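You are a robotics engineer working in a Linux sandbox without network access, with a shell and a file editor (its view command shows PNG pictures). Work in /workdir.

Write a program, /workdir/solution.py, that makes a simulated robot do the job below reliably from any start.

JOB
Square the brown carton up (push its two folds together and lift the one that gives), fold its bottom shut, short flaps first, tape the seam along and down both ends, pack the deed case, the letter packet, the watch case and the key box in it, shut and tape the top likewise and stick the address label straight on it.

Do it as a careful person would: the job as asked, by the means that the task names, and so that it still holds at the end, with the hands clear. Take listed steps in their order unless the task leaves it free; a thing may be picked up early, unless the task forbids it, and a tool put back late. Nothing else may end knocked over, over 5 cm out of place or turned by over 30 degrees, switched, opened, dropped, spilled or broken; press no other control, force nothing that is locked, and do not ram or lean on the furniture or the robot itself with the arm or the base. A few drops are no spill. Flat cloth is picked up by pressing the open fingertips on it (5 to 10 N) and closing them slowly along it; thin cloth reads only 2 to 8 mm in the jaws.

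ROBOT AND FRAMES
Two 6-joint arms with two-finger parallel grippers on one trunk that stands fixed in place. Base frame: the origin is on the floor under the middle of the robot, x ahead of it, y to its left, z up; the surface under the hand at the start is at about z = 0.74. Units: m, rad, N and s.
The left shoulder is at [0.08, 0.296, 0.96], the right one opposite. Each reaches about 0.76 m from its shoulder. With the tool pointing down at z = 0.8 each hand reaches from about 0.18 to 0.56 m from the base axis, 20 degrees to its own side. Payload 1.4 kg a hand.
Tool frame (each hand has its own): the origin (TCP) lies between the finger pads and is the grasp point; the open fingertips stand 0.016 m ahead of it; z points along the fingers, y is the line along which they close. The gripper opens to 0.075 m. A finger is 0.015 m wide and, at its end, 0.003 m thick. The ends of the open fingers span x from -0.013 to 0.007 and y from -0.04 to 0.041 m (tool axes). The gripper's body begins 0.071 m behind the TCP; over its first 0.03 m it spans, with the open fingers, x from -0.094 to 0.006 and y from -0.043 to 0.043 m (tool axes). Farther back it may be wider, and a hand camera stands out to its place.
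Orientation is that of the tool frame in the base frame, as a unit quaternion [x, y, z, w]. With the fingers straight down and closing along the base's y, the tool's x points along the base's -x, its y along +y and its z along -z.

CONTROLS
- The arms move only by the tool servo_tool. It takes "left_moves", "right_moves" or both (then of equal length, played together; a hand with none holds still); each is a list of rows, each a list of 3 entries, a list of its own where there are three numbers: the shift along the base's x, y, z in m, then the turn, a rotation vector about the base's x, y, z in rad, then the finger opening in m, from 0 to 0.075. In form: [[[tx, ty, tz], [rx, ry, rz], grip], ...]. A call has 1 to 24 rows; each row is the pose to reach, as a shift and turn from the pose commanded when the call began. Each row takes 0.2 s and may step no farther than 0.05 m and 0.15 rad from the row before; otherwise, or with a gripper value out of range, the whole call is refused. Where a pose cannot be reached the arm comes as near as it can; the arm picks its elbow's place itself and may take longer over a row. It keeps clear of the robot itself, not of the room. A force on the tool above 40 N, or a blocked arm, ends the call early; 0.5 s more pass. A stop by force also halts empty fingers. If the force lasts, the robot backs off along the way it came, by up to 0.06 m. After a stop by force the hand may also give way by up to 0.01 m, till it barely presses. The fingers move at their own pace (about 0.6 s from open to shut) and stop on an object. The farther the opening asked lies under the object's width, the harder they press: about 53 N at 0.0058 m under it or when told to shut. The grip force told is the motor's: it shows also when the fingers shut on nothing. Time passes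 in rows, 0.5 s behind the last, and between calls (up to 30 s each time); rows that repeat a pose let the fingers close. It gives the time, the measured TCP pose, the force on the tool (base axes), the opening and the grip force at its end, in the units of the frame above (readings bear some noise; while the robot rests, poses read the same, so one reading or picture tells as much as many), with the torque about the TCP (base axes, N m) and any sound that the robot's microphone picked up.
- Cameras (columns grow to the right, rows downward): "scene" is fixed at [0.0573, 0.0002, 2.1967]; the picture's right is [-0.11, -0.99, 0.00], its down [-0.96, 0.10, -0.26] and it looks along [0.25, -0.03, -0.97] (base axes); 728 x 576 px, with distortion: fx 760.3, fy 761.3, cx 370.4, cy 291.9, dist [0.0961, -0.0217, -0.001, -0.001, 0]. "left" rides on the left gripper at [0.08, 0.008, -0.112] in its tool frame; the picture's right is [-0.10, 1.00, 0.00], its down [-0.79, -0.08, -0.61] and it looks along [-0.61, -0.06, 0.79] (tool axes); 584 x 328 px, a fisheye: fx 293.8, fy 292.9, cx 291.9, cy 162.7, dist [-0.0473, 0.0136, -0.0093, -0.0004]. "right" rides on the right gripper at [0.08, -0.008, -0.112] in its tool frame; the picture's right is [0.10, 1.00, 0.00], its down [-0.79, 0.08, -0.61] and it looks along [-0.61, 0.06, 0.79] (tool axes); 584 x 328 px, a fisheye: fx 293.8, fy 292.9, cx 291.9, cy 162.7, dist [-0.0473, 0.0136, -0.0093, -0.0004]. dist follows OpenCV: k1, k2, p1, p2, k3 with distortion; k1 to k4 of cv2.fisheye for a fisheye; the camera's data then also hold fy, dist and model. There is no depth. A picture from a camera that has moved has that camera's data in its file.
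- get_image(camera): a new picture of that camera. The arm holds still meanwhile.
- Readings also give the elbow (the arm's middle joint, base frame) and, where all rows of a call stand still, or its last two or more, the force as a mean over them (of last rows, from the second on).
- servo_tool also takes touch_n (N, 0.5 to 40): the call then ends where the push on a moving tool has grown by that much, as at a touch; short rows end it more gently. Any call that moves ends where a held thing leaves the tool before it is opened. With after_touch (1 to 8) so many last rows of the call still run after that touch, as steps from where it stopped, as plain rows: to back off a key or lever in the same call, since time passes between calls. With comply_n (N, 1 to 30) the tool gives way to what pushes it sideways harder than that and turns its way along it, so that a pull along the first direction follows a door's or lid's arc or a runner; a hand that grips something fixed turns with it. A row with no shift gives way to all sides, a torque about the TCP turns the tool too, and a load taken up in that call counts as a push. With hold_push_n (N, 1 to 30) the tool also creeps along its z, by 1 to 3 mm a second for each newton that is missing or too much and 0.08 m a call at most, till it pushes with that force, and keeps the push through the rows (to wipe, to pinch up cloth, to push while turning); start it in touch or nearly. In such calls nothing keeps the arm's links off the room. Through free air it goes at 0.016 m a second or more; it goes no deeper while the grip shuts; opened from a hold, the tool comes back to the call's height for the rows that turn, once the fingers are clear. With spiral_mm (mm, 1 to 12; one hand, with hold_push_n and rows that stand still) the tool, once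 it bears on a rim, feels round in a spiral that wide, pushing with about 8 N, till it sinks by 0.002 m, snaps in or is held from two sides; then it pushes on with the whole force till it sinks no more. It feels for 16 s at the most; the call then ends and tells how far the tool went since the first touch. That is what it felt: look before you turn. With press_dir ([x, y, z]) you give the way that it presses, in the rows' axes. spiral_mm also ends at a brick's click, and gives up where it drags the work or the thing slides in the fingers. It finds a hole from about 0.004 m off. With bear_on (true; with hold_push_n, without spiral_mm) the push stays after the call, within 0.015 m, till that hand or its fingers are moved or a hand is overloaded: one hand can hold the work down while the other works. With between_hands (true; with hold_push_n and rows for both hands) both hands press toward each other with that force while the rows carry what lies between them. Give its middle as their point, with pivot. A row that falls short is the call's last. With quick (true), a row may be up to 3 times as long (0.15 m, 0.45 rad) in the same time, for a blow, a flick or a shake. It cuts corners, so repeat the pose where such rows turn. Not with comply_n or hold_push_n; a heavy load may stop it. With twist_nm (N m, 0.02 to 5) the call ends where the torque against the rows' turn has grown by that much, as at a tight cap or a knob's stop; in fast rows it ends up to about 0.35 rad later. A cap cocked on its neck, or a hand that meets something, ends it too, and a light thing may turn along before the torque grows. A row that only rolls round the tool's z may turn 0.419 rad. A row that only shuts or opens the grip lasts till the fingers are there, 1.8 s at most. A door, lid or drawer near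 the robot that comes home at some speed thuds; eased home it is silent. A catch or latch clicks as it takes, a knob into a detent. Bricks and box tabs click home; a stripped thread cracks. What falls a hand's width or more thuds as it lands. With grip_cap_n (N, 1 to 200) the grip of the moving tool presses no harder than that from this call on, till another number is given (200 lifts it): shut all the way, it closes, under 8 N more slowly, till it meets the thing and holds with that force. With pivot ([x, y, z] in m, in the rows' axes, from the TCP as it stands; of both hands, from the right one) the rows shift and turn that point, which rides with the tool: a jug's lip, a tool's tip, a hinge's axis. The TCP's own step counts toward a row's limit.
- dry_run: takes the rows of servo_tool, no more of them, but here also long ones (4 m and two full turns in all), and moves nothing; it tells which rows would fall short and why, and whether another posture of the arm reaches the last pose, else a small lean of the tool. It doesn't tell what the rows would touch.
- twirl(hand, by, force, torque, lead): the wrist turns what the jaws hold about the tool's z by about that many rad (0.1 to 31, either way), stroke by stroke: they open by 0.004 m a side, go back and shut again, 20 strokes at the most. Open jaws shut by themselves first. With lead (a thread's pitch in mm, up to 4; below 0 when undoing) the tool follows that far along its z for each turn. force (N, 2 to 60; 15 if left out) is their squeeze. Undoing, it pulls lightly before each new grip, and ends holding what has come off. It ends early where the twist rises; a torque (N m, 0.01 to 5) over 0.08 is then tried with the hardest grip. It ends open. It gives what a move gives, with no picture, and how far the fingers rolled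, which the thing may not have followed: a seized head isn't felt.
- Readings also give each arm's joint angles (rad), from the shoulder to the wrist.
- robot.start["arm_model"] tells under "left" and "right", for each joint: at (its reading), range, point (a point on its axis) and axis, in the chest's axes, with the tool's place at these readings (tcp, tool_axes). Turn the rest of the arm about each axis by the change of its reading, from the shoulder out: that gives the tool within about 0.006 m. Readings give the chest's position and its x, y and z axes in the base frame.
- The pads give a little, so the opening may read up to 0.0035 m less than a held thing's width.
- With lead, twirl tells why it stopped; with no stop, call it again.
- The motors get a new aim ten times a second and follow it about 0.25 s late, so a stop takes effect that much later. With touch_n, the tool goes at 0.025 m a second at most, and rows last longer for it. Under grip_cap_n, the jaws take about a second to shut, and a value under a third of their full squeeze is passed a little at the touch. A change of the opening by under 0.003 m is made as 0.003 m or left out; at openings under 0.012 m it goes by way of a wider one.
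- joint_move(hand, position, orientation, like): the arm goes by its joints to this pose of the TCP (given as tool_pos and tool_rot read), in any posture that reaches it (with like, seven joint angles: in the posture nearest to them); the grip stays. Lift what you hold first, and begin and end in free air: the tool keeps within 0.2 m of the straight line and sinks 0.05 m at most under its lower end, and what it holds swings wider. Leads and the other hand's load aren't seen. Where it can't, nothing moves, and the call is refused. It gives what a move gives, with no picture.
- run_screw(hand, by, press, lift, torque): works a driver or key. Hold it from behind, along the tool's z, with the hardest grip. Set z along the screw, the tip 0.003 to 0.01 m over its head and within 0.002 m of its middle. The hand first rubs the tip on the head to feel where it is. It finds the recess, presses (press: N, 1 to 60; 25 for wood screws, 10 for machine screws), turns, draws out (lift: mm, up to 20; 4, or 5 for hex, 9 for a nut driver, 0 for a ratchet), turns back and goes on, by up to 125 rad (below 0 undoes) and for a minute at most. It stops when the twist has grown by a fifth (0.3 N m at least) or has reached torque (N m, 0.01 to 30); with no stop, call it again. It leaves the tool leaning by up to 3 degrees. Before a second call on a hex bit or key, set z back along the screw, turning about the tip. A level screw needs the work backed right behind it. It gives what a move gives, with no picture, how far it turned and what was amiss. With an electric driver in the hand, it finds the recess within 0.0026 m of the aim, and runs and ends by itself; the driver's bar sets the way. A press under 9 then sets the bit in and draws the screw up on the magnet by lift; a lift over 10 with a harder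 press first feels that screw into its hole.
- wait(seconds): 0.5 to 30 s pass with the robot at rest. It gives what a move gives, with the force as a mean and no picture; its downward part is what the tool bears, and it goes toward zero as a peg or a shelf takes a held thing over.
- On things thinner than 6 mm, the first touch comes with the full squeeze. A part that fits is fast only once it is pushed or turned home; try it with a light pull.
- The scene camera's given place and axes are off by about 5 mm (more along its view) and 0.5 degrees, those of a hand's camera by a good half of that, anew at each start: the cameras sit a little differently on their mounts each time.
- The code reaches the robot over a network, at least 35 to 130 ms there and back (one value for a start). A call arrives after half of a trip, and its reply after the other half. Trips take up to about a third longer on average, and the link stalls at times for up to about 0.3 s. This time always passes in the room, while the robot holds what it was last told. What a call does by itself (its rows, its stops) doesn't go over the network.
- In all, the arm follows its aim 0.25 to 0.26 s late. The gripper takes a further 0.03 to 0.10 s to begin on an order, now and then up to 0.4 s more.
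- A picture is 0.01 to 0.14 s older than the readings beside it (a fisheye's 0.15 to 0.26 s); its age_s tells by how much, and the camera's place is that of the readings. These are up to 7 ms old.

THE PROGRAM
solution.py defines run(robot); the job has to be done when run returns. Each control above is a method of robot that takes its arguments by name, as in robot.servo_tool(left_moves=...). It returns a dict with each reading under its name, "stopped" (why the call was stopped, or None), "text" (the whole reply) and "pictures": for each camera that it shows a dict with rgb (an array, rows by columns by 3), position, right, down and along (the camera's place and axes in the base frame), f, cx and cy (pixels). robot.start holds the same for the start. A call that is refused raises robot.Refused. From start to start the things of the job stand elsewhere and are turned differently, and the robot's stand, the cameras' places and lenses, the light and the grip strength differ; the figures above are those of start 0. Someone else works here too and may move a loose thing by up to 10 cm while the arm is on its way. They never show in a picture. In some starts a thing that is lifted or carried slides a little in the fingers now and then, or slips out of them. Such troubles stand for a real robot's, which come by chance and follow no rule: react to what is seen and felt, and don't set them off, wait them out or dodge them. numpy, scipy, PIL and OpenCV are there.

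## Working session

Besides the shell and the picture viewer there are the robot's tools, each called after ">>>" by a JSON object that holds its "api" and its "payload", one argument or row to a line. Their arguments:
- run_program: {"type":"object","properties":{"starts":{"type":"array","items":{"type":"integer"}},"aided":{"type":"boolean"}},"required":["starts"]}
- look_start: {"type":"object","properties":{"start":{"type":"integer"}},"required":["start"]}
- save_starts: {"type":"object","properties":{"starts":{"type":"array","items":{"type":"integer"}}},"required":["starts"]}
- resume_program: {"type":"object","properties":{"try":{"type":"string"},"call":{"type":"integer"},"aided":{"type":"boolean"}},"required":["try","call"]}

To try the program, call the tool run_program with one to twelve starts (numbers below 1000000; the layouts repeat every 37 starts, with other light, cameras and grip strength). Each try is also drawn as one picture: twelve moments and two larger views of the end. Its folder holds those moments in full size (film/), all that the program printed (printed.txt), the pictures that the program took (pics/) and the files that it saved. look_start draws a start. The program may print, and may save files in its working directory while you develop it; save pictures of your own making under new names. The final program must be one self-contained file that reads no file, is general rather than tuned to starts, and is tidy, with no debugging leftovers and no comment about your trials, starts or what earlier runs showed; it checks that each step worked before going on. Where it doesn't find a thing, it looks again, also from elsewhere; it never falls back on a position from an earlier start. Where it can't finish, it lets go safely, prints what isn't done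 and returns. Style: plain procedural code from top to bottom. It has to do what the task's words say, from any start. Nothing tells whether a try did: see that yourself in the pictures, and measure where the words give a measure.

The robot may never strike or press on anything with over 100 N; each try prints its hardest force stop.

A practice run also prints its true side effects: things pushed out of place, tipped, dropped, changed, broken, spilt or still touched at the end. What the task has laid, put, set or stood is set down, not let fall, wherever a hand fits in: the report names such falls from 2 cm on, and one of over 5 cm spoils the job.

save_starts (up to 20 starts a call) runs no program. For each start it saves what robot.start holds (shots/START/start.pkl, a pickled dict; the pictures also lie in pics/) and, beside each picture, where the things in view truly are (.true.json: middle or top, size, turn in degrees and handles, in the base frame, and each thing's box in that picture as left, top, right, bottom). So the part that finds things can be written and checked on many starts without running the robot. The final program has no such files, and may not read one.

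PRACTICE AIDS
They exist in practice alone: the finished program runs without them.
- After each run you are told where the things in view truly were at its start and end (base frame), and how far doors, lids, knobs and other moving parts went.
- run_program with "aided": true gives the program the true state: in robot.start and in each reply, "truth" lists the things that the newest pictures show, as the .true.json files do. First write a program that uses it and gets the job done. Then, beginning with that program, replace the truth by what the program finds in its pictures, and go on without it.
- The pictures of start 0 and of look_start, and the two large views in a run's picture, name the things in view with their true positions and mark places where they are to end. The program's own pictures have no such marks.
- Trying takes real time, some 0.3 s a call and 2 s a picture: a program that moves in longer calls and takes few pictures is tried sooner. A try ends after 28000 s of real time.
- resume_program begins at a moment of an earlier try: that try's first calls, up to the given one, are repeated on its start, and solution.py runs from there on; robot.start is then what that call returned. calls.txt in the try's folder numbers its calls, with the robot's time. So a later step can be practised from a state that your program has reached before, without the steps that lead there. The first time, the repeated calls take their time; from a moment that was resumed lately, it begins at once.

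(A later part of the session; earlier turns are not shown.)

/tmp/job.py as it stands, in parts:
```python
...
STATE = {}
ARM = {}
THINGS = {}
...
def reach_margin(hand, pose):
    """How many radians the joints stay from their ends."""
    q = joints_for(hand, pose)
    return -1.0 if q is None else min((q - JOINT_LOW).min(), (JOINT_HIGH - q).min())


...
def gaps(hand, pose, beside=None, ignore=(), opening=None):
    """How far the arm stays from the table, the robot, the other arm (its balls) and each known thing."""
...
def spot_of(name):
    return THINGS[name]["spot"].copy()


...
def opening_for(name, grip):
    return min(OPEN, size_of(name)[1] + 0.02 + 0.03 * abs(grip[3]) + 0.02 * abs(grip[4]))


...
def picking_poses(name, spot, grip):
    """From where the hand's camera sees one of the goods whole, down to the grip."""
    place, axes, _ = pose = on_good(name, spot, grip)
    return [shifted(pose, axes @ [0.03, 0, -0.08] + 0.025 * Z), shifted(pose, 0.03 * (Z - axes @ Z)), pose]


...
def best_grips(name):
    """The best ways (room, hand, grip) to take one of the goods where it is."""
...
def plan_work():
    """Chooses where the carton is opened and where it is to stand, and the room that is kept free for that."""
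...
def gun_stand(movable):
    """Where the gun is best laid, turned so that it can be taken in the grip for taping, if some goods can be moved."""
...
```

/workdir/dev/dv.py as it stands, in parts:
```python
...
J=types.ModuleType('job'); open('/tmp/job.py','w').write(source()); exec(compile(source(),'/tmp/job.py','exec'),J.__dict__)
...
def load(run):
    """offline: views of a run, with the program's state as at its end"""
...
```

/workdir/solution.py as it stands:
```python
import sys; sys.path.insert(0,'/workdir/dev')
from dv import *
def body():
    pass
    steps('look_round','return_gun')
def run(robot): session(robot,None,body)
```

View /workdir/runs/148_start138/film.png

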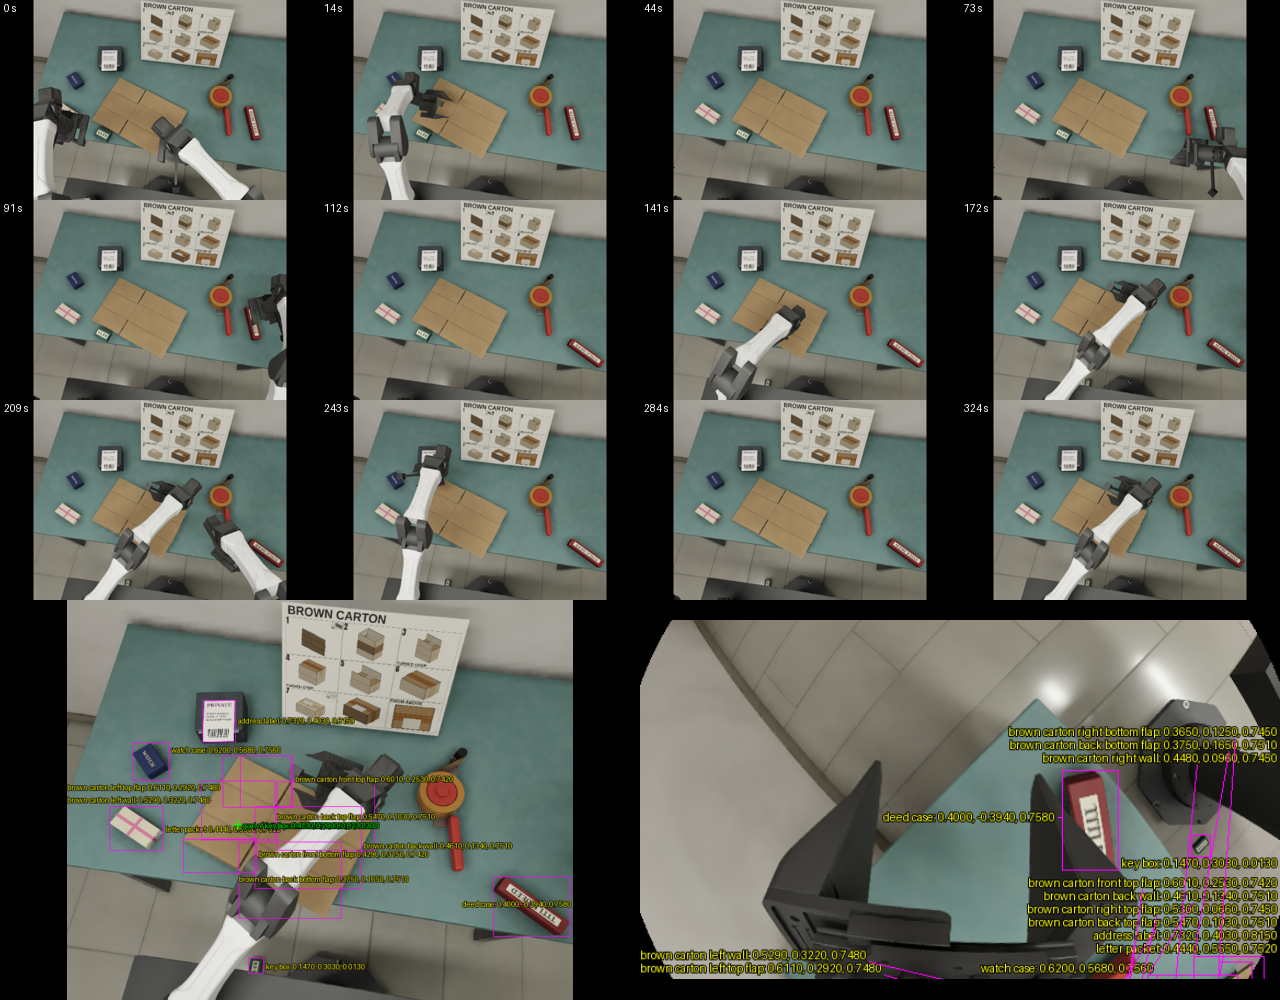

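```bash
cd /workdir && cat dev/src/d_things.py dev/src/j_run.py
```

```text
# ---------------------------------------------------------------- the things on the table

def both_ends(points):
    return np.array([(s * x, y, z) for s in (-1, 1) for x, y, z in points])


def lying(angle):
    """The corners of the carton that lies on its front wall, its end walls risen by an angle.
    x runs along the tube from that wall's middle, y toward the left fold."""
    over, up, card = 0.16 * np.cos(angle), 0.16 * np.sin(angle), 0.004 * np.sin(angle)
    return both_ends([(0.13, 0.118 + card, 0.0003), (0.13, 0.118 + card, 0.0069), (0.13, 0.12 + card - over, 0.0071 + up),
                      (0.13, -0.117 - card - over, 0.0071 + up), (0.13, -0.117 - card - over, 0.0005 + up),
                      (0.13, -0.12 - card, 0.0003)])


# The flat carton's flaps differ in length, so each side also has a finer shape of its own.
FLAT = lying(0.035)
FLAT_LEFT = both_ends([(0.1306, 0.1184, 0.0003), (0.1306, 0.1184, 0.0033), (0.1264, 0.1184, 0.0069),
                       (0.1306, -0.3, 0.0003), (0.1306, -0.3, 0.0033), (0.1264, -0.3, 0.0222)])
FLAT_RIGHT = both_ends([(0.1306, -0.2772, 0.0127), (0.1306, -0.2772, 0.0095), (0.1264, -0.2772, 0.0061),
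                        (0.1306, 0.2, 0.0127), (0.1306, 0.2, 0.0095), (0.1264, 0.2, -0.0114)])
GOODS = {"deed case": ((0.16, 0.036, 0.036), "wine"), "letter packet": ((0.112, 0.054, 0.024), "pink"),
         "watch case": ((0.075, 0.052, 0.032), "blue"), "key box": ((0.07, 0.045, 0.026), "green")}
FEEDER = np.array([0.12, 0.118, 0.075])


def standing(size):
    return box_corners(np.array(size) / 2) + [0, 0, size[2] / 2]


LABEL = np.array([0.114, 0.076])
ROLL = np.array([(0.033 + 0.055 * np.cos(a), 0.007 + 0.055 * np.sin(a), z) for a in np.arange(20) * np.pi / 10 for z in (0.008, 0.057)])
HANDLE = standing([0.128, 0.022, 0.03]) + [-0.088, -0.017, 0.014]
# How the tape gun can rest: its roll about the handle, the rise of its nose, and the height of the handle's root.
LIES = {"flat": (0, 0, 0.029), "upturned": (np.pi, 0.08, 0.022),
        "on its back": (-np.pi / 2, 0.3, 0.054), "on its belly": (np.pi / 2, 0.11, 0.023)}


def box_round(body, spot):
    return placed((body.max(0) + body.min(0)) / 2, spot), yawed(spot[2]), np.ptp(body, axis=0) / 2


def note(name, spot, *bodies):
    """Remembers where a thing stands, and the boxes round its bodies that the arms keep off."""
    THINGS[name] = {"spot": np.array(spot, float), "body": bodies[0], "boxes": [box_round(body, spot) for body in bodies]}


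def spot_of(name):
    return THINGS[name]["spot"].copy()


def rectangle_round(points):
    """Middle, direction of the long side, length and width of the least rectangle round points."""
    (x, y), (a, b), degrees = cv2.minAreaRect((points[:, :2] * 1000).astype(np.float32))
    return np.array([x / 1000, y / 1000, wrap(np.radians(degrees + (a < b) * 90), np.pi)]), max(a, b) / 1000, min(a, b) / 1000


def flat_outline(view):
    patches = blobs(view, grown(mask_of(view, "card"), -1), TABLE + 0.01, join=4)
    if not patches or patches[0][0] < 0.01:
        return None, np.zeros((0, 3))
    return patches[0][1], outline(view, grown(patches[0][2], 1), level=0.2)


def find_lying_carton(view):
    """Notes the carton that is not yet squared, and tells by what angle its end walls have risen."""
    points, rays = flat_outline(view)
    if len(rays) < 80:
        raise Trouble("the carton is not to be found")
    (x, y, turn), _, _ = rectangle_round(points)
    starts = [[*(yawed(t) @ [0, 0.08, 0] + [x, y, 0])[:2], t] for t in (wrap(turn + np.pi / 2, np.pi), 0.0)]
    fits = {angle: fit_on_table([(view, rays)], [lying(angle)], starts) for angle in (0.035, 0.2, 0.35, 0.5, 0.65)}
    angle = max(fits, key=lambda angle: fits[angle][1] + 0.1 * (angle < 0.1))
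    if fits[angle][1] < 0.45:
        raise Trouble("the carton is not to be made out")
    note("carton", fits[angle][0], lying(angle))
    return angle


def tube(height, angle=np.pi / 2):
    """The corners of the upright carton whose end walls stand at an angle to its long walls."""
    return standing([0.166, 0.246, height]) @ [[np.sin(angle), -np.cos(angle), 0], Y, Z]


def near(view, rays, point, radius):
    """Which rays pass within a radius of a point."""
    place, axes = camera_pose(view)
    way = (point - place) @ axes
    return (np.linalg.norm(np.cross(rays, way), axis=-1) < radius) & (rays @ way > 0)


def find_carton(body, cameras=("scene",), views=(), angles=()):
    """Fits the squared carton to new pictures and notes it. With angles, body is a function of the
    walls' angle, and the one that fits is returned."""
    spot, shape = THINGS["carton"]["spot"], body if angles else lambda angle: body
    middle = placed(shape(np.pi / 2).mean(0), spot)
    outlines, starts = [], [spot]
    for view in [*views, *map(look, cameras)]:
        card = grown(grown(mask_of(view, "card"), -2), 2) & near(view, view["rays"], middle, 0.29)
        rays = outline(view, card, level=0.2)
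        if len(rays) > 30:
            outlines.append((view, rays))
            if view["camera"] == "scene":
                starts.append(spot + (np.median(on_level(view, view["rays"][card], middle[2]), axis=0) - middle))
    if not outlines:
        return None
    poses = [camera_pose(view) for view, _ in outlines]
    fits = [fit_outlines(outlines, lambda n: [(pose, placed(shape(n[3]), n)) for pose in poses], [*start, angle],
                         [0.02, 0.02, 0.2, 0.2]) for start in starts for angle in angles or [np.pi / 2]]
    shares = [(abs(np.concatenate(fit[1])) < 2).mean() for fit in fits]
    numbers, _, doubt = fits[np.round(shares, 1).argmax()]
    STATE["fit"] = max(shares), doubt, [len(rays) for _, rays in outlines]
    if max(shares) < 0.5 or (doubt[:3] > [0.003, 0.003, 0.03]).any():
        return None
    note("carton", numbers[:3], shape(numbers[3]))
    return numbers[3]


def locate_carton(body, angles=(), free=HANDS):
    """Finds the squared carton; if need be with the free hands out of the way, or through their cameras."""
    found = find_carton(body, angles=angles)
    if found is None:
        park(free)
        found = find_carton(body, angles=angles)
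    if found is None:
        middle = placed(0.08 * Z, THINGS["carton"]["spot"])
        views = [look_from(hand, [(x, 0.3 * SIDE[hand], 1.1) for x in (0.3, 0.25, 0.35)], middle) for hand in free]
        found = find_carton(body, views=[view for view in views if view], angles=angles)
    if found is None:
        raise Trouble("the carton is not to be seen as it should stand")
    return found


def expect_carton():
    """Makes sure that the carton has not been moved while the hands came to it."""
    before = THINGS["carton"]
    find_carton(before["body"])
    if apart(spot_of("carton"), before["spot"]) > 0.018:
        raise Trouble("the carton has been moved")
    THINGS["carton"] = before


def top_of(height):
    """The middle and the axes of the upright carton at a height."""
    spot = THINGS["carton"]["spot"]
    return placed(height * Z, spot), yawed(wrap(spot[2], np.pi))


def good_outline(view, name):
    """The outline of one of the goods in a view, with a first guess at its spot; None if it does not show."""
    size, colour = GOODS[name]
    own = mask_of(view, colour)
    for _, points, patch in blobs(view, own & grown(grown(own, -1), 3), TABLE + size[2], join=3 if view["camera"] == "scene" else 6):
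        spot, length, width = rectangle_round(points)
        if 0.55 * size[0] < length < size[0] + 0.07 and 0.6 * size[2] < width < size[1] + 0.06:
            if colour == "pink":
                patch = ~grown(mask_of(view, "table"), 2) & near(view, view["rays"], points.mean(0), 0.065)
            return (view, outline(view, grown(patch, 1), level=0.1 if colour == "pink" else 0.14)), spot
    return None


def find_good(name, views):
    """Notes one of the goods that lies flat or, after a fall, on its side or end."""
    found = [seen for seen in (good_outline(view, name) for view in views) if seen and len(seen[0][1]) > 30]
    if not found:
        return False
    starts, fits = [found[0][1] + [0, 0, turn] for turn in (0, 0.8, 1.57, -0.8)], []
    for order in ([0, 1, 2], [0, 2, 1], [1, 2, 0]):
        body = standing(np.array(GOODS[name][0])[order])
        spot, share = fit_on_table([seen for seen, _ in found], [body] * len(found), starts, (0.02, 0.02, 0.6))
        fits.append((share - 0.2 * (np.ptp(body[:, 2]) != size_of(name)[2]), spot, body))
    share, spot, body = max(fits, key=lambda fit: fit[0])
    STATE["fit"] = share
    if share < (0.42 if name == "letter packet" else 0.6):
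        return False
    note(name, spot, body)
    STATE["size", name] = np.ptp(body, axis=0)
    return True


def size_of(name):
    """Length, width and height of one of the goods as it was last seen to rest."""
    return STATE.get(("size", name), GOODS[name][0])


def as_it_lies(points, lie=None):
    """Points of the gun when it rests in a given way, or else as it was last seen to."""
    roll, rise, height = LIES[lie or STATE["gun's lie"]]
    return (points - [-0.05, -0.017, 0.029]) @ (rot(-rise * Y) @ rot(roll * X)).T + [-0.05, -0.017, height]


def note_gun(spot):
    note("gun", spot, *map(as_it_lies, (ROLL, HANDLE, standing([0.07, 0.05, 0.058]) + [0.12, -0.037, 0])))


def gun_outlines(view):
    """The outlines of the tape gun's roll and handle in a view, with the middles of its hub and its handle, and
    whether most of the hub is hidden, as it is unless the gun lies flat."""
    red, tape = grown(mask_of(view, "red"), -1), mask_of(view, "tape")
    hubs = [(area, points.mean(0)) for area, points, disc in blobs(view, red, TABLE + 0.055, join=1)
            if tape[grown(disc, 7) & ~grown(disc, 4)].mean() > 0.25]
    for area, hub in hubs + [(0, points.mean(0)) for _, points, _ in blobs(view, grown(tape, -1), TABLE + 0.08)]:
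        for _, grip, patch in blobs(view, red & near(view, view["rays"], hub, 0.21), TABLE + 0.045, join=1, overhang=0.2):
            if 0.08 < np.linalg.norm(hub - grip.mean(0)) < 0.17:
                roll = grown(tape, -1) & near(view, view["rays"], hub - 0.022 * Z, 0.07)
                redness, blueness, light = cv2.split(view["colour"])
                behind = (redness < 0.45) & (blueness > -0.25) & (light > -0.7)
                return [(view, outline(view, grown(roll, 1), behind, 0.38, -blueness)),
                        (view, outline(view, grown(patch, 1), behind, 0.58, redness))], hub, grip.mean(0), area < 0.0016
    return None


def find_gun(views):
    found = [seen for seen in map(gun_outlines, views) if seen and min(len(rays) for _, rays in seen[0]) > 15]
    if not found:
        return False
    outlines, (_, hub, grip, hidden), fits = [one for seen in found for one in seen[0]], found[0], []
    view = outlines[0][0]
    bare = view["rays"][mask_of(view, "table") & near(view, view["rays"], hub, 0.12)]
    for lie in LIES if hidden else {"flat", STATE["gun's lie"]}:
        bodies = [as_it_lies(body, lie) for body in (ROLL, HANDLE)]
        starts = []
        for aside in (0, -0.02, 0.02)[:1 + 2 * hidden]:
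            middle = bodies[0].mean(0) + aside * Y
            turn = np.arctan2(*(hub - grip)[1::-1]) - np.arctan2(*(middle - bodies[1].mean(0))[1::-1])
            starts.append(np.r_[(hub - yawed(turn) @ middle)[:2], turn])
        spot, share = fit_on_table(outlines, bodies * len(found), starts, (0.02, 0.02, 0.2))
        covered = np.mean([near(view, bare, point, 0.002).any() for point in placed(0.85 * bodies[0] + 0.15 * bodies[0].mean(0), spot)])
        fits.append((share - hidden * covered - 0.05 * (lie != STATE["gun's lie"]), lie, spot))
    share, lie, spot = max(fits)
    STATE["fit"] = share
    if share < (0.45 if hidden else 0.4):
        return False
    STATE["gun's lie"] = lie
    note_gun(spot)
    return True


def label_outline(view):
    pale = (view["colour"][..., 2] > 0.15) & (view["colour"][..., 0] > 0.1) & (abs(view["colour"][..., 1]) < 0.17)
    dark, thin = mask_of(view, "dark"), 7 if view["camera"] in HANDS else 1
    broad = grown(grown(grown(pale, 3), -3 - thin), thin + 1)
    for _, points, patch in blobs(view, pale & broad & grown(grown(pale, -1), 2), TABLE + FEEDER[2], join=2):
        spot, length, width = rectangle_round(points)
        whole = cv2.fillConvexPoly(np.zeros(patch.shape, np.uint8), cv2.convexHull(cv2.findNonZero(patch.astype(np.uint8))), 1) > 0
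        if abs(length - 0.114) < 0.02 and abs(width - 0.076) < 0.015 and dark[grown(whole, 5) & ~grown(whole, 2)].mean() > 0.25:
            light = np.where(grown(whole, -1), 9, np.exp(view["colour"][..., 2]))
            level = (np.percentile(np.exp(view["colour"][patch, 2]), 75) + np.where(grown(dark, 3), np.median(light[dark]), 1)) / 2
            return (view, outline(view, whole, ~whole, level, np.minimum(light, 2 * level))), spot
    return None


def find_label(views):
    found = [seen for seen in map(label_outline, views) if seen]
    if not found:
        return False
    body = standing([*LABEL, 0.0002]) + FEEDER * Z
    spot, share = fit_on_table([seen for seen, _ in found], [body] * len(found), [found[0][1]], (0.02, 0.02, 0.2))
    STATE["fit"] = share
    if share > 0.6:
        note("feeder", spot, standing(FEEDER) + 0.026 * X, body)
    return share > 0.6


def find(name, views):
    return find_good(name, views) if name in GOODS else {"gun": find_gun, "feeder": find_label}[name](views)


def locate(name, free=HANDS):
    """Looks for a thing from above, then with the free hands out of the way, then through their cameras."""
    if STATE.pop("seen from close", None) == name:
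        return
    if find(name, [look("scene")]):
        if not any(hidden_by(hand, ARM[hand]["aim"], placed(THINGS[name]["body"], spot_of(name))) for hand in free):
            return
    park(free)
    if find(name, [look("scene")]):
        return
    places = [(x, y * SIDE[hand]) for hand in free for x, y in ((0.3, 0.5), (0.45, 0.55), (0.65, 0.4), (0.65, 0.15), (0.35, 0.25))]
    if name in THINGS:
        places = [placed(-0.05 * X * (name == "gun"), spot_of(name))[:2]] + sorted(places, key=lambda place: -place[1] * spot_of(name)[1])
    for x, y in places:
        hand, target = HANDS[int(y < 0)], np.array([x, y, TABLE])
        view = hand in free and look_from(hand, [(out, y, 1.07) for out in (0.8 * x, 0.4, 0.33)], target, raised=0.05)
        if view and find(name, [view]):
            return
    raise Trouble("the %s is not to be found" % name)


def expect(hand, name):
    """Has a close look at a thing, notes it anew and makes sure that it has not been moved."""
    pause()
    before = spot_of(name)
    close = find(name, [look(hand)])
    if not close and not find(name, [look("scene")]):
        raise Trouble("the %s is gone" % name)
    spot = THINGS[name]["spot"]
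    spot[2] = before[2] + wrap(spot[2] - before[2], 2 * np.pi if name == "gun" else np.pi)
    if apart(spot, before) > 0.025:
        STATE["seen from close"] = close and name
        raise Trouble("the %s has been moved" % name)


def find_table(view):
    ground = on_level(view, view["rays"][grown(mask_of(view, "table"), -3)], TABLE)
    STATE["table edges"] = np.percentile(ground[within_table(ground) > 0, :2], [0.2, 99.8], axis=0) + [[-0.008], [0.008]]


def find_poster(view):
    """Notes the board with the instructions, which leans back from its foot."""
    behind = on_level(view, view["rays"], TABLE)[..., 0] > 0.5
    for area, points, _ in blobs(view, grown(mask_of(view, "white"), -1) & behind, TABLE, join=1)[:1]:
        if area > 0.03:
            ys = np.linspace(*np.percentile(points[:, 1], [0.5, 99.5]), 40)
            xs = np.array([points[abs(points[:, 1] - y) < 0.006, 0].min(initial=2) for y in ys])
            slope, x = siegelslopes(xs, ys)
            y = np.percentile(ys[abs(xs - x - slope * ys) < 0.008], [0, 100]).mean()
            foot = np.array([x + slope * y, y, -np.arctan(slope)])
            axes = yawed(foot[2]) @ rot(0.6 * Y)
            board = placed(0 * Z, foot) + axes @ [0.025, 0, 0.15], axes, np.array([0.03, 0.23, 0.17])
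            THINGS["poster"] = {"spot": foot, "boxes": [board]}


def mount_by_fingers(views):
    """How far a hand's camera sits off its given place, by where the open fingertips show in all its views."""
    corners = np.array([[0.0048, -0.0387, 0.016], [0.0048, 0.0387, 0.016]])
    light = np.max([view["colour"][..., 2] for view in views], axis=0)
    tool, (place, axes) = views[0]["tool"], views[0]["given"]
    eye, rays = (place - tool[0]) @ tool[1], views[0]["rays"] @ (axes.T @ tool[1])
    points, seen = eye + rays * (TIP[2] - eye[2]) / np.maximum(rays[..., 2:], 0.01), []
    for corner in corners:
        window = (abs(points - corner) < 0.018).all(-1)
        finger = points[window & (light < np.percentile(light[window], 60) - 0.3)]
        if len(finger) < 20:
            raise Trouble("the fingers do not show")
        seen.append(finger[finger[:, 0] > finger[:, 0].max() - 0.0012].mean(0))
    return corners.mean(0) - eye - (np.mean(seen, axis=0) - eye) * np.ptp(corners[:, 1]) / (seen[1] - seen[0])[1]


def calibrate():
    """Learns the errors of the joints' readings and of the cameras' mounts from views of the flat carton."""
    set_opening(HANDS, OPEN)
    park()
    find_lying_carton(look("scene"))
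    views = []
    for hand in HANDS:
        s = SIDE[hand]
        for eye, twist in (((0.3, 0.3, 1.05), 0), ((0.45, 0.25, 1.0), 1.2), ((0.5, 0.08, 1.0), 1.5), ((0.36, 0.02, 1.0), 0),
                           ((0.24, 0.05, 0.98), -1.3), ((0.3, 0.2, 1.12), -1.3), ((0.22, 0.25, 0.98), 0)):
            middle = placed(np.array([0, -0.08, 0]), THINGS["carton"]["spot"])
            eye = np.array(eye) * [1, s, 1]
            views.append(look_from(hand, [eye, eye + 0.04 * Z, eye + [-0.04, 0.04 * s, 0.04]], middle, twist=twist * s))
        park([hand])
    views.append(look("scene"))
    outlines = [(view, flat_outline(view)[1]) for view in views if view]
    outlines = [(view, rays) for view, rays in outlines if len(rays) > 50]
    bodies = [FLAT] * len(outlines)
    parts = {"scene": slice(3, 9), "left": slice(9, 24), "right": slice(24, 39)}
    arm_spread = [0.011, 0.009, 0.009, 0.02, 0.03, 0.011] + [0.002] * 3 + [0.0007] * 3 + [0.004] * 3
    spread = [0.05, 0.05, 0.1] + [0.005] * 3 + [0.007] * 3 + arm_spread * 2
    start = np.r_[THINGS["carton"]["spot"], np.zeros(36)]
    for hand in HANDS:
        own = [view for view in views if view and view["camera"] == hand]
        if len(own) < 5:
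            raise Trouble("there is no room to view the carton")
        start[parts[hand]][9:12] = mount_by_fingers(own)

    def model(numbers):
        return [(camera_pose(view, numbers[parts[view["camera"]]]), placed(body, numbers))
                for (view, _), body in zip(outlines, bodies)]

    numbers = fit_outlines(outlines, model, start, spread)[0]
    sides = []
    for view, rays in outlines:
        place, axes = camera_pose(view, numbers[parts[view["camera"]]])
        ways = rays @ axes.T
        ground = place + ways * (TABLE + 0.006 - place[2]) / np.minimum(ways[:, 2:], -1e-3)
        x, y, _ = ((ground - placed(np.zeros(3), numbers)) @ yawed(numbers[2])).T
        sides += [((view, rays[side & (abs(x) > 0.06)]), body) for side, body in ((y > -0.03, FLAT_LEFT), (y < -0.13, FLAT_RIGHT))]
    outlines, bodies = zip(*[side for side in sides if len(side[0][1]) > 5])
    numbers, misses, _ = fit_outlines(outlines, model, start, spread)
    good = [view["camera"] for (view, _), miss in zip(outlines, misses) if (abs(miss) < 1.5).mean() > 0.7]
    if min(good.count(hand) for hand in HANDS) < 9:
        raise Trouble("the views of the carton do not agree")
    STATE["scene mount"] = numbers[parts["scene"]]
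    for hand in HANDS:
        ARM[hand].update(zip(("offset", "shift", "mount"), np.split(numbers[parts[hand]], [6, 9])))
        ARM[hand]["aim"] = true_pose(hand)
    note("carton", numbers[:3], FLAT)


def survey():
    park()
    view = look("scene")
    find_table(view)
    find_poster(view)
    find_lying_carton(view)
    for name in [name for name in (*GOODS, "gun", "feeder") if not find(name, [view])]:
        locate(name)


# ---------------------------------------------------------------- the job

def area(spot, x, y):
    """A low box on the table, between two x and two y about a spot."""
    return box_round(np.array([x, y, (0, 0.06)]).T, spot)


def plan_work():
    """Chooses where the carton is opened and where it is to stand, and the room that is kept free for that."""
    start, edge = spot_of("carton"), STATE["table edges"][0, 0]
    STATE["turning x"] = min([0.455] + [0.25 + box_gap(np.array([[0.4, 0, TABLE]]), 0, thing["boxes"][0])
                                        for name, thing in THINGS.items() if name == "poster"])
    for y in np.arange(np.clip(start[1], 0, 0.08), -0.11, -0.01):
        flat = np.array([np.clip(start[0], 0.42, STATE["turning x"] - 0.005), y, 0])
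        balls = arm_balls("left", folds_held(flat, 0, np.pi / 2)["left"], 0), (placed(FLAT, flat), 0.02)
        if min(box_gap(*some, box) for some in balls for box in THINGS["feeder"]["boxes"]) > 0.025:
            break
    for x, y in ((0.405, 0), (0.395, -0.015), (0.385, -0.03)):
        work = np.array([np.clip(edge + 0.09, x, 0.43 + y), y, 0])
        if min(box_gap(placed(tube(0.1), work), 0, box) for box in THINGS["feeder"]["boxes"]) > 0.04:
            break
    kept = [box_round(FLAT, spot) for spot in np.linspace(start, flat, 4)[1:]]
    kept += [area(flat, (-0.12, 0.1), (-0.39, 0.17)), area(work, (-0.14, 0.19), (-0.2, 0.2))]
    STATE.update({"opening spot": flat, "work spot": work, "kept free": kept})


def gun_stand(movable):
    """Where the gun is best laid, turned so that it can be taken in the grip for taping, if some goods can be moved."""
    _, grip = carrying_choice(spot_of("gun"))
    loose = ["gun", "carton", *movable]

    def score(spot):
        free = min(within_table(placed(ROLL.mean(0), spot)) - 0.025, within_table(placed(ROLLER, spot)) + 0.01,
                   clearance("gun", spot, STATE["kept free"] + boxes_but("gun", *movable)) + 0.01)
        if free < 0:
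            return free - 1
        free = min(0.022, free, gun_room(spot, grip, loose), gun_room(spot, gun_grip(*TAPING_GRIP), loose))
        inside = min(0.15, within_table(placed(ROLL.mean(0), spot)))
        return free + 0.15 * inside - 0.012 * any(in_guns_way(name, spot) for name in movable)

    turns = np.r_[0.4:1.9:0.15, -2.4:-1.3:0.15]
    return max(np.array(list(itertools.product(np.arange(0.25, 0.56, 0.025), np.arange(-0.36, -0.7, -0.025), turns))), key=score)


def gun_areas(spot):
    """The room that the lying gun and the hand on it need."""
    return [area(spot, (-0.02, 0.155), (-0.065, 0.065)), area(spot, (-0.155, 0), (-0.06, 0.03))]


def in_guns_way(name, spot):
    return clearance(name, spot_of(name), gun_areas(spot)) < 0.012


def make_room():
    """Moves the gun, and those goods that are in the way or would be behind the carton, to the sides."""
    plan_work()
    stand = STATE["gun's stand"] = gun_stand(GOODS)
    waiting = [name for name in GOODS if clearance(name, spot_of(name), STATE["kept free"] + gun_areas(stand)) < 0.012
               or spot_of(name)[0] > 0.4 + 0.6 * abs(spot_of(name)[1])]
    for name in waiting * 2:
        if name in waiting and persist(put_aside, name):
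            waiting.remove(name)
    if any(in_guns_way(name, stand) for name in waiting):
        STATE["gun's stand"] = gun_stand([])
    persist(move_gun, STATE["gun's stand"], tries=6)
    for name in waiting:
        persist(put_aside, name)


def return_gun():
    """Puts the gun back where it lay at first; the carton is slid aside if it stands in the way."""
    home, start, body = STATE["gun's home"], spot_of("carton"), tube(BOTH_ENDS_SHUT)
    centres, radii = balls_of("gun", home)

    def score(spot):
        feeder = min(box_gap(placed(body * [1, t, 0.3], spot), 0, box) for t in (0.5, 1) for box in THINGS["feeder"]["boxes"])
        return min(0.03, box_gap(centres, radii, box_round(body, spot)) - 0.025, feeder) - 0.02 * apart(spot, start)

    spots = [start] + [np.array([x, y, start[2]]) for x in (STATE["work spot"][0], max(0.36, STATE["table edges"][0, 0] + 0.09))
                       for y in np.arange(start[1], 0.24, 0.02)]
    persist(turn_to, max(spots, key=score), BOTH_ENDS_SHUT)
    persist(move_gun, home, tries=6)


def look_round():
    persist(survey)
    persist(calibrate, tries=3)
    persist(survey)


def give_up():
    """Sets down what the hands hold and takes them out of the way, as far as that can be done."""
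    for step in (lambda: withdraw(HANDS), lay_goods_down, lay_gun_down, park):
        try:
            step()
        except (Trouble, STATE["robot"].Refused) as trouble:
            print("While letting go: %s." % trouble)


def run(robot):
    begin(robot)
    steps = [("find the things", look_round),
             ("make room", make_room),
             ("square the carton up", lambda: persist(square_up, tries=6)),
             ("fold the bottom shut", lambda: shut(ONE_END_SHUT)),
             ("tape the bottom", lambda: tape_seam(ONE_END_SHUT)),
             ("turn the carton over", turn_over),
             ("pack the goods", pack),
             ("fold the top shut", shut_top),
             ("tape the top", lambda: tape_seam(BOTH_ENDS_SHUT)),
             ("stick the label on", stick_label),
             ("put the tape gun back", return_gun)]
    for done, (_, step) in enumerate(steps):
        try:
            step()
        except (Trouble, robot.Refused) as trouble:
            give_up()
            print("Stopped because %s. Not done: %s." % (trouble, ", ".join(name for name, _ in steps[done:])))
            return
    print("The carton is packed, taped and labelled.")
```

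```bash
cd /workdir && cat dev/ck.py && cat dev/w.sh && cat dev/dv.py | head -150
```

```text
import sys,glob,os
for n in sys.argv[1:] or [os.path.basename(f)[:-4] for f in sorted(glob.glob('/workdir/dev/ck/*.txt'),key=os.path.getmtime)[-12:]]:
    d,t=open('/workdir/dev/ck/%s.txt'%n).read().split()
    L=[l.split() for l in open(d+'/calls.txt') if 'wait' in l]
    print(n,os.path.basename(d),min(L,key=lambda l:abs(float(l[1])-float(t))))
#!/bin/bash
# w.sh FIRST LAST [CK] [extra python]
ck=None; [ -n "$3" ] && ck="'$3'"
cat > /workdir/solution.py <<E
import sys; sys.path.insert(0,'/workdir/dev')
from dv import *
def body():
    ${4:-pass}
    steps('$1','$2')
def run(robot): session(robot,$ck,body)
E
[ -n "$3" ] && python /workdir/dev/ck.py $3
exit 0
"""dev harness: builds the program from src/, adds logging, checkpoints and truth"""
import glob,os,pickle,sys,types,copy
import numpy as np
np.set_printoptions(precision=3,suppress=True,linewidth=170)
def source(): return ''.join(open(f).read() for f in sorted(glob.glob('/workdir/dev/src/*.py')))
J=types.ModuleType('job'); open('/tmp/job.py','w').write(source()); exec(compile(source(),'/tmp/job.py','exec'),J.__dict__)
STOPLEN=[110]; TR={}; LOG=[]; VIEWS=[]
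def fake(): return type(getattr(J.STATE['robot'],'robot',J.STATE['robot'])).__name__=='Fake'
class Spy:
    def __init__(s,r): s.robot=r; s.start=r.start; s.Refused=r.Refused
    def servo_tool(s,**k):
        r=s.robot.servo_tool(**k)
        if r['stopped']: print('   STOP t%.0f'%r['time_s'],r['stopped'][11:].split('(the read')[0].split(';')[0].replace('the force on the tool passed its limit at',''),where()[-36:],*['%s %s F%s<-%s'%(h[0]+'*'*(h+'_moves' in k),((r[h+'_tool_pos']-J.ARM[h]['sent'][0])*1000).round(),r[h+'_force'],J.STATE['reply'][h+'_force']) for h in J.HANDS])
        for l in r['text'].split('\n'):
            if 'heard: rip' in l: continue
            if 'stops so far' not in l and not l.startswith(('time_s','left_','right_','chest','left joints','right joints','stopped')): print('   NOTE t%.0f'%r['time_s'],l[:170])
        return r
    def wait(s,**k): return s.robot.wait(**k)
    def joint_move(s,**k): return s.robot.joint_move(**k)
    def get_image(s,camera):
        r=s.robot.get_image(camera=camera)
        for t in r.get('truth') or []: TR[t['name']]=t
        s.last=r; return r
_play=J.play
def play(paths,jaws=(),**k):
    worst={}
    for h,P in paths.items():
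        o=J.other_hand(h)
        for i,p in enumerate(P):
            op=paths[o][min(i,len(paths[o])-1)] if o in paths else J.ARM[o]['aim']
            names=['table','plate']+[n for n,t in J.THINGS.items() for b in t['boxes']]+['arm','ik']
            g=np.r_[J.gaps(h,p,J.arm_balls(o,op,J.ARM[o]['opening'])),min(J.reach_margin(h,p),.01)]; g[0]+=.006; g[-2]+=.005
            for n,d in zip(names,g):
                if n not in QUIET and d<worst.get((h[0],n),(-.002,))[0]: worst[h[0],n]=(round(float(d),3),i,len(P))
    if worst: print('   WARN',worst,where())
    if not fake() and any(n=='plate' and v[0]<-.012 for (h,n),v in worst.items()): raise RuntimeError('plate or ik')
    _play(paths,jaws,**k); return True
QUIET={'carton'}
J.play=play
_look=J.look
def look(c):
    v=_look(c); v['rgb']=J.STATE['robot'].last['pictures'][c]['rgb']; v['lens']={k:x for k,x in J.STATE['robot'].last['pictures'][c].items() if k!='rgb'}
    v['truth']=J.STATE['robot'].last.get('truth'); v['arm']=copy.deepcopy(J.ARM); v['t']=J.STATE['reply']['time_s']; VIEWS.append({k:x for k,x in v.items() if k not in('rays','colour')}); return v
J.look=look
def start(robot,name=None):
    spy=Spy(robot)
    if 'left_tool_pos' not in spy.start: spy.start=robot.wait(seconds=.5)
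    J.begin(spy)
    if name:
        a,b,c,t=pickle.load(open('/workdir/dev/ck/%s.pkl'%name,'rb')); J.STATE.update(a); [J.ARM[h].update(b[h]) for h in b]; J.THINGS.update(c); TR.update(t)
        if fake(): robot.cmd={h:J.ARM[h]['sent'] for h in J.HANDS}; J.STATE['reply']=robot.out()
def state(): return {k:v for k,v in J.STATE.items() if k not in('robot','reply') and k[0]!='rays'}
def mark(name):
    if fake(): return
    J.pause()
    pickle.dump((state(),J.ARM,J.THINGS,TR),open('/workdir/dev/ck/%s.pkl'%name,'wb'))
    open('/workdir/dev/ck/%s.txt'%name,'w').write('%s %.1f'%(os.getcwd(),J.STATE['reply']['time_s']))
def finish():
    if fake(): return
    pickle.dump(([{k:x for k,x in v.items() if k not in('rays','colour')} for v in VIEWS],LOG,state(),J.ARM,J.THINGS),open('views.pkl','wb'))
def st(h,tag=''):
    if fake(): return
    p,R=J.true_pose(h); a=J.ARM[h]['aim']; r=J.STATE['reply']
    print(tag,h[0],'t%.0f'%r['time_s'],p,'err',((p-a[0])*1000).round(1),np.degrees(J.rotvec(R@a[1].T)).round(1),'F',r[h+'_force'],'w',r[h+'_gripper_width'])
def carton(tag='',cam='scene'):
    J.look(cam); out=[]
    for t in J.STATE['robot'].last.get('truth') or []:
        n=t['name']
        if n=='brown carton': out.append('C %s yaw %s tilt %s'%(t['centre'],t['yaw'],t['tilt']))
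        elif n=='brown carton inside': out.append('I %s'%t['top'])
        elif n.startswith('brown carton') and 'now' in t and abs(t['now'])>=1 and 'back wall' not in n: out.append(''.join(w[:2] for w in n.split()[2:4])+' %.0f'%t['now'])
    print(tag,'' if fake() else ' | '.join(sorted(out)))
def load(run):
    """offline: views of a run, with the program's state as at its end"""
    d=sorted(glob.glob('/workdir/runs/*'),key=os.path.getmtime)[-1] if run=='last' else glob.glob('/workdir/runs/%s*'%run)[0]
    V,L,a,b,c=pickle.load(open(d+'/views.pkl','rb'))
    for k in [k for k in J.STATE if k[0]=='rays']: del J.STATE[k]
    J.STATE.update(a); J.ARM.update(b); J.THINGS.clear(); J.THINGS.update(c)
    for v in V:
        if v['camera']!='scene': J.STATE['reply']={v['camera']+'_joint angles':np.insert(v['joints'],2,0)}
        v.update(J.view_of(v['camera'],dict(v['lens'],rgb=v['rgb'])))
    return V,L
def pixels(v,P):
    import cam
    c=dict(v['lens']); p,R=J.camera_pose(v); c['position']=p; c['right'],c['down'],c['along']=R.T; c['dist']=np.array(c['dist']); c['rgb']=v['rgb']
    return c if P is None else cam.project(c,P)
def from_truth(s):
    from layouts import truth
    T=dict(TR) if s is None else {**truth(s),**TR}
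    for n,(size,_) in J.GOODS.items():
      if n in T: J.note(n,[*T[n]['centre'][:2],np.radians(T[n]['yaw'])],J.standing(size))
    t=T['address label']; a=np.radians(t['yaw']+90); J.note('feeder',[t['centre'][0]+.026*np.cos(a),t['centre'][1]+.026*np.sin(a),a],J.standing(J.FEEDER))
    if 'red tape gun' not in T: return
    t=T['red tape gun']; J.note('gun',[*t['centre'][:2],np.radians(t['yaw'])],J.standing([.11,.11,.06])+[.033,.007,0],J.standing([.13,.022,.045])+[-.088,-.017,0],J.standing([.07,.05,.06])+[.12,-.037,0])
X,Y,Z=np.eye(3); rad=np.radians; deg=np.degrees

def walls(t=''):
    J.look('scene'); r=J.STATE['reply']
    if fake(): return
    new={x['name'][13:]:x for x in J.STATE['robot'].last.get('truth') or [] if x['name'].startswith('brown carton ')}
    a=[180-x['now'] if n=='back wall' else x['now'] for n,x in new.items() if n.endswith('wall') and 'now' in x]
    print(t,'t%.0f'%r['time_s'],r['left_force'],r['right_force'],'a',a[:1],*['%s%s'%(h[0],new[h+' wall']['centre']) for h in ('left','right','back') if h+' wall' in new][:2],
      *['%s%s %.0f'%(h[0],e[0],new['%s %s flap'%(h,e)]['now']) for e in('bottom','top') for h in('left','right','front','back') if abs(new.get('%s %s flap'%(h,e),{'now':0})['now'])>=1])
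    return a[0] if a else None

def true_rim(look=True):
    if look: J.look('scene')
    l,r=(np.array(TR['brown carton %s wall'%h]['centre']) for h in J.HANDS); d=l-r
    yaw=np.arctan2(-d[0],d[1]); c=(l+r)/2+[0,0,.051]-np.array(GAUGE)
    J.note('carton',[c[0],c[1],yaw],J.standing([.17,.26,c[2]-.74+.08]))
    return c,J.yawed(yaw)
GAUGE=[.007,.004,0]

def gun_spot():
    t=TR['red tape gun']; return np.array([t['centre'][0]-GAUGE[0],t['centre'][1]-GAUGE[1],rad(t['yaw'])])
def gun(tag='',cams=('scene',)):
    for c in cams:
        J.look(c)
        if fake(): return
        for t in J.STATE['robot'].last.get('truth') or []:
            if 'tape' in t['name'] or 'gun' in t['name']: print(tag,c,{k:v for k,v in t.items() if k not in('box',)})
def P(*a,**k): assert J.play(*a,**k)
def M(*a,**k): J.move(*a,**k)
R,L='right','left'

def roller(tag,rim):
    if fake(): return
    p,A=J.true_pose(R); r=(p+A@J.ARM[R]['point']-rim[0])@rim[1]; a=J.ARM[R]['aim']; w=(a[0]+a[1]@J.ARM[R]['point']-rim[0])@rim[1]; rp=J.STATE['reply']
    print(tag,'t%.0f'%rp['time_s'],'roller',(r*1000).round(0),'err',((r-w)*1000).round(1),'rot',deg(J.rotvec(A@a[1].T)).round(1),'F',rp['right_force'],rp['right_ft_torque'])

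_loc=J.find_carton
def find_carton(*a,**k):
    if fake(): return np.pi/2
    r=_loc(*a,**k); T={t['name']:t for t in J.STATE['robot'].last.get('truth') or []}; i=T.get('brown carton inside'); f=J.STATE.get('fit')
    print('  carton t%.0f'%J.STATE['reply']['time_s'],r and round(deg(r)),J.THINGS['carton']['spot'],f and '%.2f'%f[0],f and f[1]*1000,'true',i and (i['top'],i['yaw']),
      *['%s%s %.0f'%(h[0],e[0],T['brown carton %s %s flap'%(h,e)]['now']) for e in('bottom','top') for h in('left','right','front','back') if abs(T.get('brown carton %s %s flap'%(h,e),{'now':0})['now'])>=1])
    return r
J.find_carton=find_carton
def pick_gun(g,s=None):
    J.carry_nothing(R); s=J.STATE['gun spot'] if s is None else s; J.ARM[R]['opening']=.06; J.THINGS.pop('gun',None)
    J.travel({R:J.at_gun(s,g,.1)}); M({R:[J.at_gun(s,g)]},.02); J.set_opening([R],0); J.carry_gun(g); M({R:[J.at_gun(s,g,.15)]},.02); J.STATE['gun spot']=s
def drop_gun(g):
    s=J.STATE['gun spot']; J.travel({R:J.at_gun(s,g,.1)}); M({R:[J.at_gun(s,g,.01)]},.02); M({R:[J.at_gun(s,g,0)]},.004); J.carry_nothing(R); P({R:[J.ARM[R]['aim']]}); J.set_opening([R],.06); M({R:[J.at_gun(s,g,.12)]})
    J.note('gun',s,J.standing([.11,.11,.06])+[.033,.007,0],J.standing([.13,.022,.045])+[-.088,-.017,0],J.standing([.07,.05,.06])+[.12,-.037,0])

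def where():
    import traceback
    return ' '.join('%s:%d'%(f.name,f.lineno) for f in traceback.extract_stack() if f.filename.endswith(('job.py','solution.py')) and f.name not in('move','play','persist','<lambda>'))[-60:]

_find=J.find
```

```bash
cd /workdir && sed -n 150,260p dev/dv.py; cat > /tmp/a.py <<'E'
import sys; sys.path.insert(0,'/workdir/dev')
from dv import *
a,b,c,t=pickle.load(open('/workdir/dev/ck/148_138_look_round.pkl','rb')); J.STATE.update(a); J.ARM.update(b); J.THINGS.update(c)
print(J.STATE['table edges'])
J.plan_work(); J.STATE["gun's stand"]=J.gun_stand(J.GOODS)
for c in J.best_grips('key box')[:6]: print(c)
n='key box'; s=J.spot_of(n)
for g in [(0,0.2,0,0,0),(np.pi,.2,0,0,0),(0,0,0,0,0),(np.pi,0,0,0,0)]:
  for p in J.picking_poses(n,s,g):
    print(g,J.reach_margin('left',p),J.gaps('left',p,None,[n],J.opening_for(n,g)))
print(list(J.THINGS))
E
python3 /tmp/a.py
```

```text
_find=J.find
def find(name,views):
    if fake(): return True
    r=_find(name,views); t={t['name']:t for t in J.STATE['robot'].last.get('truth') or []}.get({'gun':'red tape gun','feeder':'address label'}.get(name,name))
    s=J.THINGS[name]['spot'] if r else None
    print('  find',name,views[0]['camera'],s,'%.2f'%J.STATE['fit'] if r else '','err',r and t and (((s[:2]-t['centre'][:2])*1000).round(),round(deg(J.wrap(s[2]-rad(t['yaw']),np.pi/2)))))
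    return r
J.find=find
_op=J.opening_of
def opening_of(h):
    if not fake(): return _op(h)
    f=sys._getframe(1)
    return f.f_locals.get('width',.021 if 'gun' in f.f_code.co_name else .003) if J.ARM.get(h) and J.ARM[h]['opening']==0 else _op(h)
J.opening_of=opening_of
def label(tag,cams=('right',)):
    for c in cams:
        J.look(c)
    if not fake(): print(tag,J.STATE['reply']['left_force'],J.STATE['reply']['left_gripper_width'],[{k:v for k,v in t.items() if k not in('box','name','size')} for t in J.STATE['robot'].last.get('truth') or [] if 'address' in t['name']])

STEPS=[('look_round',J.look_round),('make_room',J.make_room),('square_up',lambda:J.persist(J.square_up,tries=6)),('bottom',lambda:J.shut(J.ONE_END_SHUT)),('tape1',lambda:J.tape_seam(J.ONE_END_SHUT)),
 ('turn_over',J.turn_over),('pack',J.pack),('top',J.shut_top),('tape2',lambda:J.tape_seam(J.BOTH_ENDS_SHUT)),('label',J.stick_label),('return_gun',J.return_gun)]
def wrapper(name):
    def deco(f):
        old=getattr(J,name); setattr(J,name,lambda *a,**k:f(old,*a,**k))
    return deco
def now(): return 't%.0f'%J.STATE['reply']['time_s']
@wrapper('look')
def _(old,c): return {'camera':c} if fake() and J.THINGS else old(c)
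@wrapper('find_lying_carton')
def _(old,v):
    if fake() and 'rays' not in v:
        if J.STATE.pop('dragged',0): J.note('carton',J.STATE['opening spot'],J.FLAT)
        return .035
    r=old(v); t=TR.get('brown carton')
    if not fake(): print('  lying',now(),r,J.spot_of('carton'),'true',t and (t['centre'],t['yaw']))
    return r
@wrapper('drag')
def _(old,ways,*a):
    J.STATE['dragged']=len(ways)==2
    old(ways,*a)
@wrapper('share_of')
def _(old,v,colour,*a):
    if fake(): return 1
    r=old(v,colour,*a); print('  share',v['camera'],colour,'%.2f'%r); return r
@wrapper('grip_as_seen')
def _(old):
    if fake(): return J.gun_grip(*J.TAPING_GRIP)
    try: return old()
    finally: print('  grip',J.STATE['fit'])
@wrapper('put_aside')
def _(old,n,*k):
    a=J.spot_of(n) if n in J.THINGS else None; r=old(n,*k); fake() and r or print('  aside',n,a,r and J.spot_of(n)); return r
@wrapper('persist')
def _(old,step,*a,**k):
    def loud(*a):
        try: return step(*a)
        except J.Trouble as e:
            import traceback
            print('  !!',now(),step.__name__,str(e)[:150],' '.join('%s:%d'%(f.name,f.lineno) for f in traceback.extract_tb(e.__traceback__) if f.filename.endswith('job.py') and f.name not in('move','play'))); raise
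    return old(loud,*a,**dict(k,tries=1) if fake() else k)
@wrapper('label_in_hand')
def _(old): return fake() or old()
def quiet(fn,thing):
    @wrapper(fn)
    def _(old,*a):
        n=thing(*a); QUIET.add(n)
        try: return old(*a)
        finally: QUIET.discard(n)
quiet('take_good',lambda h,n,g:n); quiet('take_gun',lambda g:'gun'); quiet('take_label',lambda g:'feeder')

TRACE=[]
@wrapper('play')
def _(old,paths,*a,**k):
    try: return old(paths,*a,**k)
    finally:
        if TRACE and not fake():
            w=where().split()[-2:]
            for c in TRACE[1:]: J.look(c)
            walls('   > '+' '.join(w)+' '+' '.join('%s%s w%.3f'%(h[0],((J.true_pose(h)[0]-J.ARM[h]['aim'][0])*1000).round().astype(int),_op(h)) for h in paths))
def session(robot,ck,body):
    """runs body with the log in a file; prints the troubles only"""
    import contextlib,io,traceback
    start(robot,ck); tag=os.path.basename(os.getcwd()).replace('start',''); J.STATE['tag']=tag; buf=open('log.txt','w',buffering=1) if not fake() else sys.stdout
    with contextlib.redirect_stdout(buf):
        try: body(); print('# END',now())
        except Exception as e: print('FAILED',now(),repr(e)[:200],' '.join('%s:%d'%(f.name,f.lineno) for f in traceback.extract_tb(e.__traceback__)[1:] if f.name not in('_','loud','persist','<lambda>'))); carton('end')
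        finally: finish()
    if fake(): return
    buf.close(); print(''.join([l[:160].rstrip()+'\n' for l in open('log.txt') if l.startswith(('  !!','FAILED','# END'))][-6:]))
def steps(first,last):
    names=[n for n,_ in STEPS]
    for name,step in STEPS[names.index(first):names.index(last)+1]:
        print('#',name,now()); step(); mark('%s_%s'%(J.STATE['tag'],name))
@wrapper('feel_table')
def _(old,poses):
    if fake(): return
    QUIET.add('table'); t=TRACE[:]; TRACE.clear(); old(poses); TRACE.extend(t); QUIET.discard('table'); print('  felt',*['%s %.1f'%(h[0],J.ARM[h]['felt']*1000) for h in poses])
@wrapper('mount_by_fingers')
def _(old,v):
    r=old(v); print('  mount',(r*1000).round(1)); return r
@wrapper('push_flap')
def _(old,h,*a):
    r=old(h,*a); fake() or print("  flap",h,"%.1f N"%r); return r
@wrapper('lag_of')
def _(old,*a): return 0 if fake() else old(*a)
@wrapper('roll')
def _(old,top,places,**k):
    try: return old(top,places,**k)
    finally:
      if fake(): J.STATE['tape heard']=True
      else:
[[ 0.327 -0.512]
 [ 1.028  0.743]]
(np.float64(0.005237476707698116), 'left', (0, 0, 0, 0, -0.25))
(np.float64(0.004937476707698116), 'left', (0, 0, np.float64(0.015000000000000003), 0, -0.25))
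(np.float64(0.004937476707698116), 'left', (0, 0, np.float64(-0.015000000000000003), 0, -0.25))
(np.float64(0.004502280525340316), 'left', (0, 0.2, 0, 0, -0.25))
(np.float64(0.004276628722339918), 'left', (3.141592653589793, -0.25, 0, 0, 0.25))
(np.float64(0.004276628722339918), 'left', (0, -0.25, 0, 0, -0.25))
(0, 0.2, 0, 0, 0) 0.752713176647053 [0.106 0.083 0.411 0.094 0.567 0.198 0.282 0.424 0.456 0.534 0.291 0.27 ]
(0, 0.2, 0, 0, 0) 0.9108274968579773 [0.068 0.081 0.391 0.056 0.588 0.144 0.233 0.434 0.474 0.544 0.26  0.239]
(0, 0.2, 0, 0, 0) 0.883823624450061 [ 0.009  0.077  0.374 -0.004  0.581  0.097  0.204  0.425  0.465  0.536  0.246  0.224]
(3.141592653589793, 0.2, 0, 0, 0) -0.1653244462396657 [0.106 0.08  0.401 0.094 0.667 0.126 0.22  0.494 0.558 0.588 0.268 0.246]
(3.141592653589793, 0.2, 0, 0, 0) -0.06509059319094757 [0.068 0.08  0.391 0.056 0.626 0.135 0.211 0.456 0.515 0.555 0.271 0.253]
(3.141592653589793, 0.2, 0, 0, 0) -0.048679675339617035 [ 0.009  0.076  0.377 -0.004  0.613  0.079  0.182  0.443  0.501  0.544  0.246  0.225]
(0, 0, 0, 0, 0) 0.6295452256736032 [0.114 0.082 0.409 0.101 0.608 0.176 0.256 0.458 0.497 0.563 0.275 0.254]
(0, 0, 0, 0, 0) 0.7764232972750666 [0.069 0.078 0.389 0.056 0.619 0.122 0.209 0.46  0.505 0.565 0.247 0.227]
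(0, 0, 0, 0, 0) 0.9909185947756489 [ 0.009  0.074  0.371 -0.004  0.605  0.076  0.187  0.445  0.49   0.553  0.228  0.21 ]
(3.141592653589793, 0, 0, 0, 0) -0.020281555038194732 [0.114 0.082 0.404 0.101 0.64  0.144 0.249 0.469 0.53  0.567 0.279 0.257]
(3.141592653589793, 0, 0, 0, 0) 0.06814562178414274 [0.069 0.081 0.393 0.056 0.606 0.148 0.243 0.437 0.494 0.54  0.285 0.262]
(3.141592653589793, 0, 0, 0, 0) 0.06814562178414274 [ 0.009  0.078  0.378 -0.004  0.599  0.107  0.209  0.43   0.486  0.534  0.264  0.243]
['poster', 'carton', 'deed case', 'letter packet', 'watch case', 'key box', 'gun', 'feeder']
```

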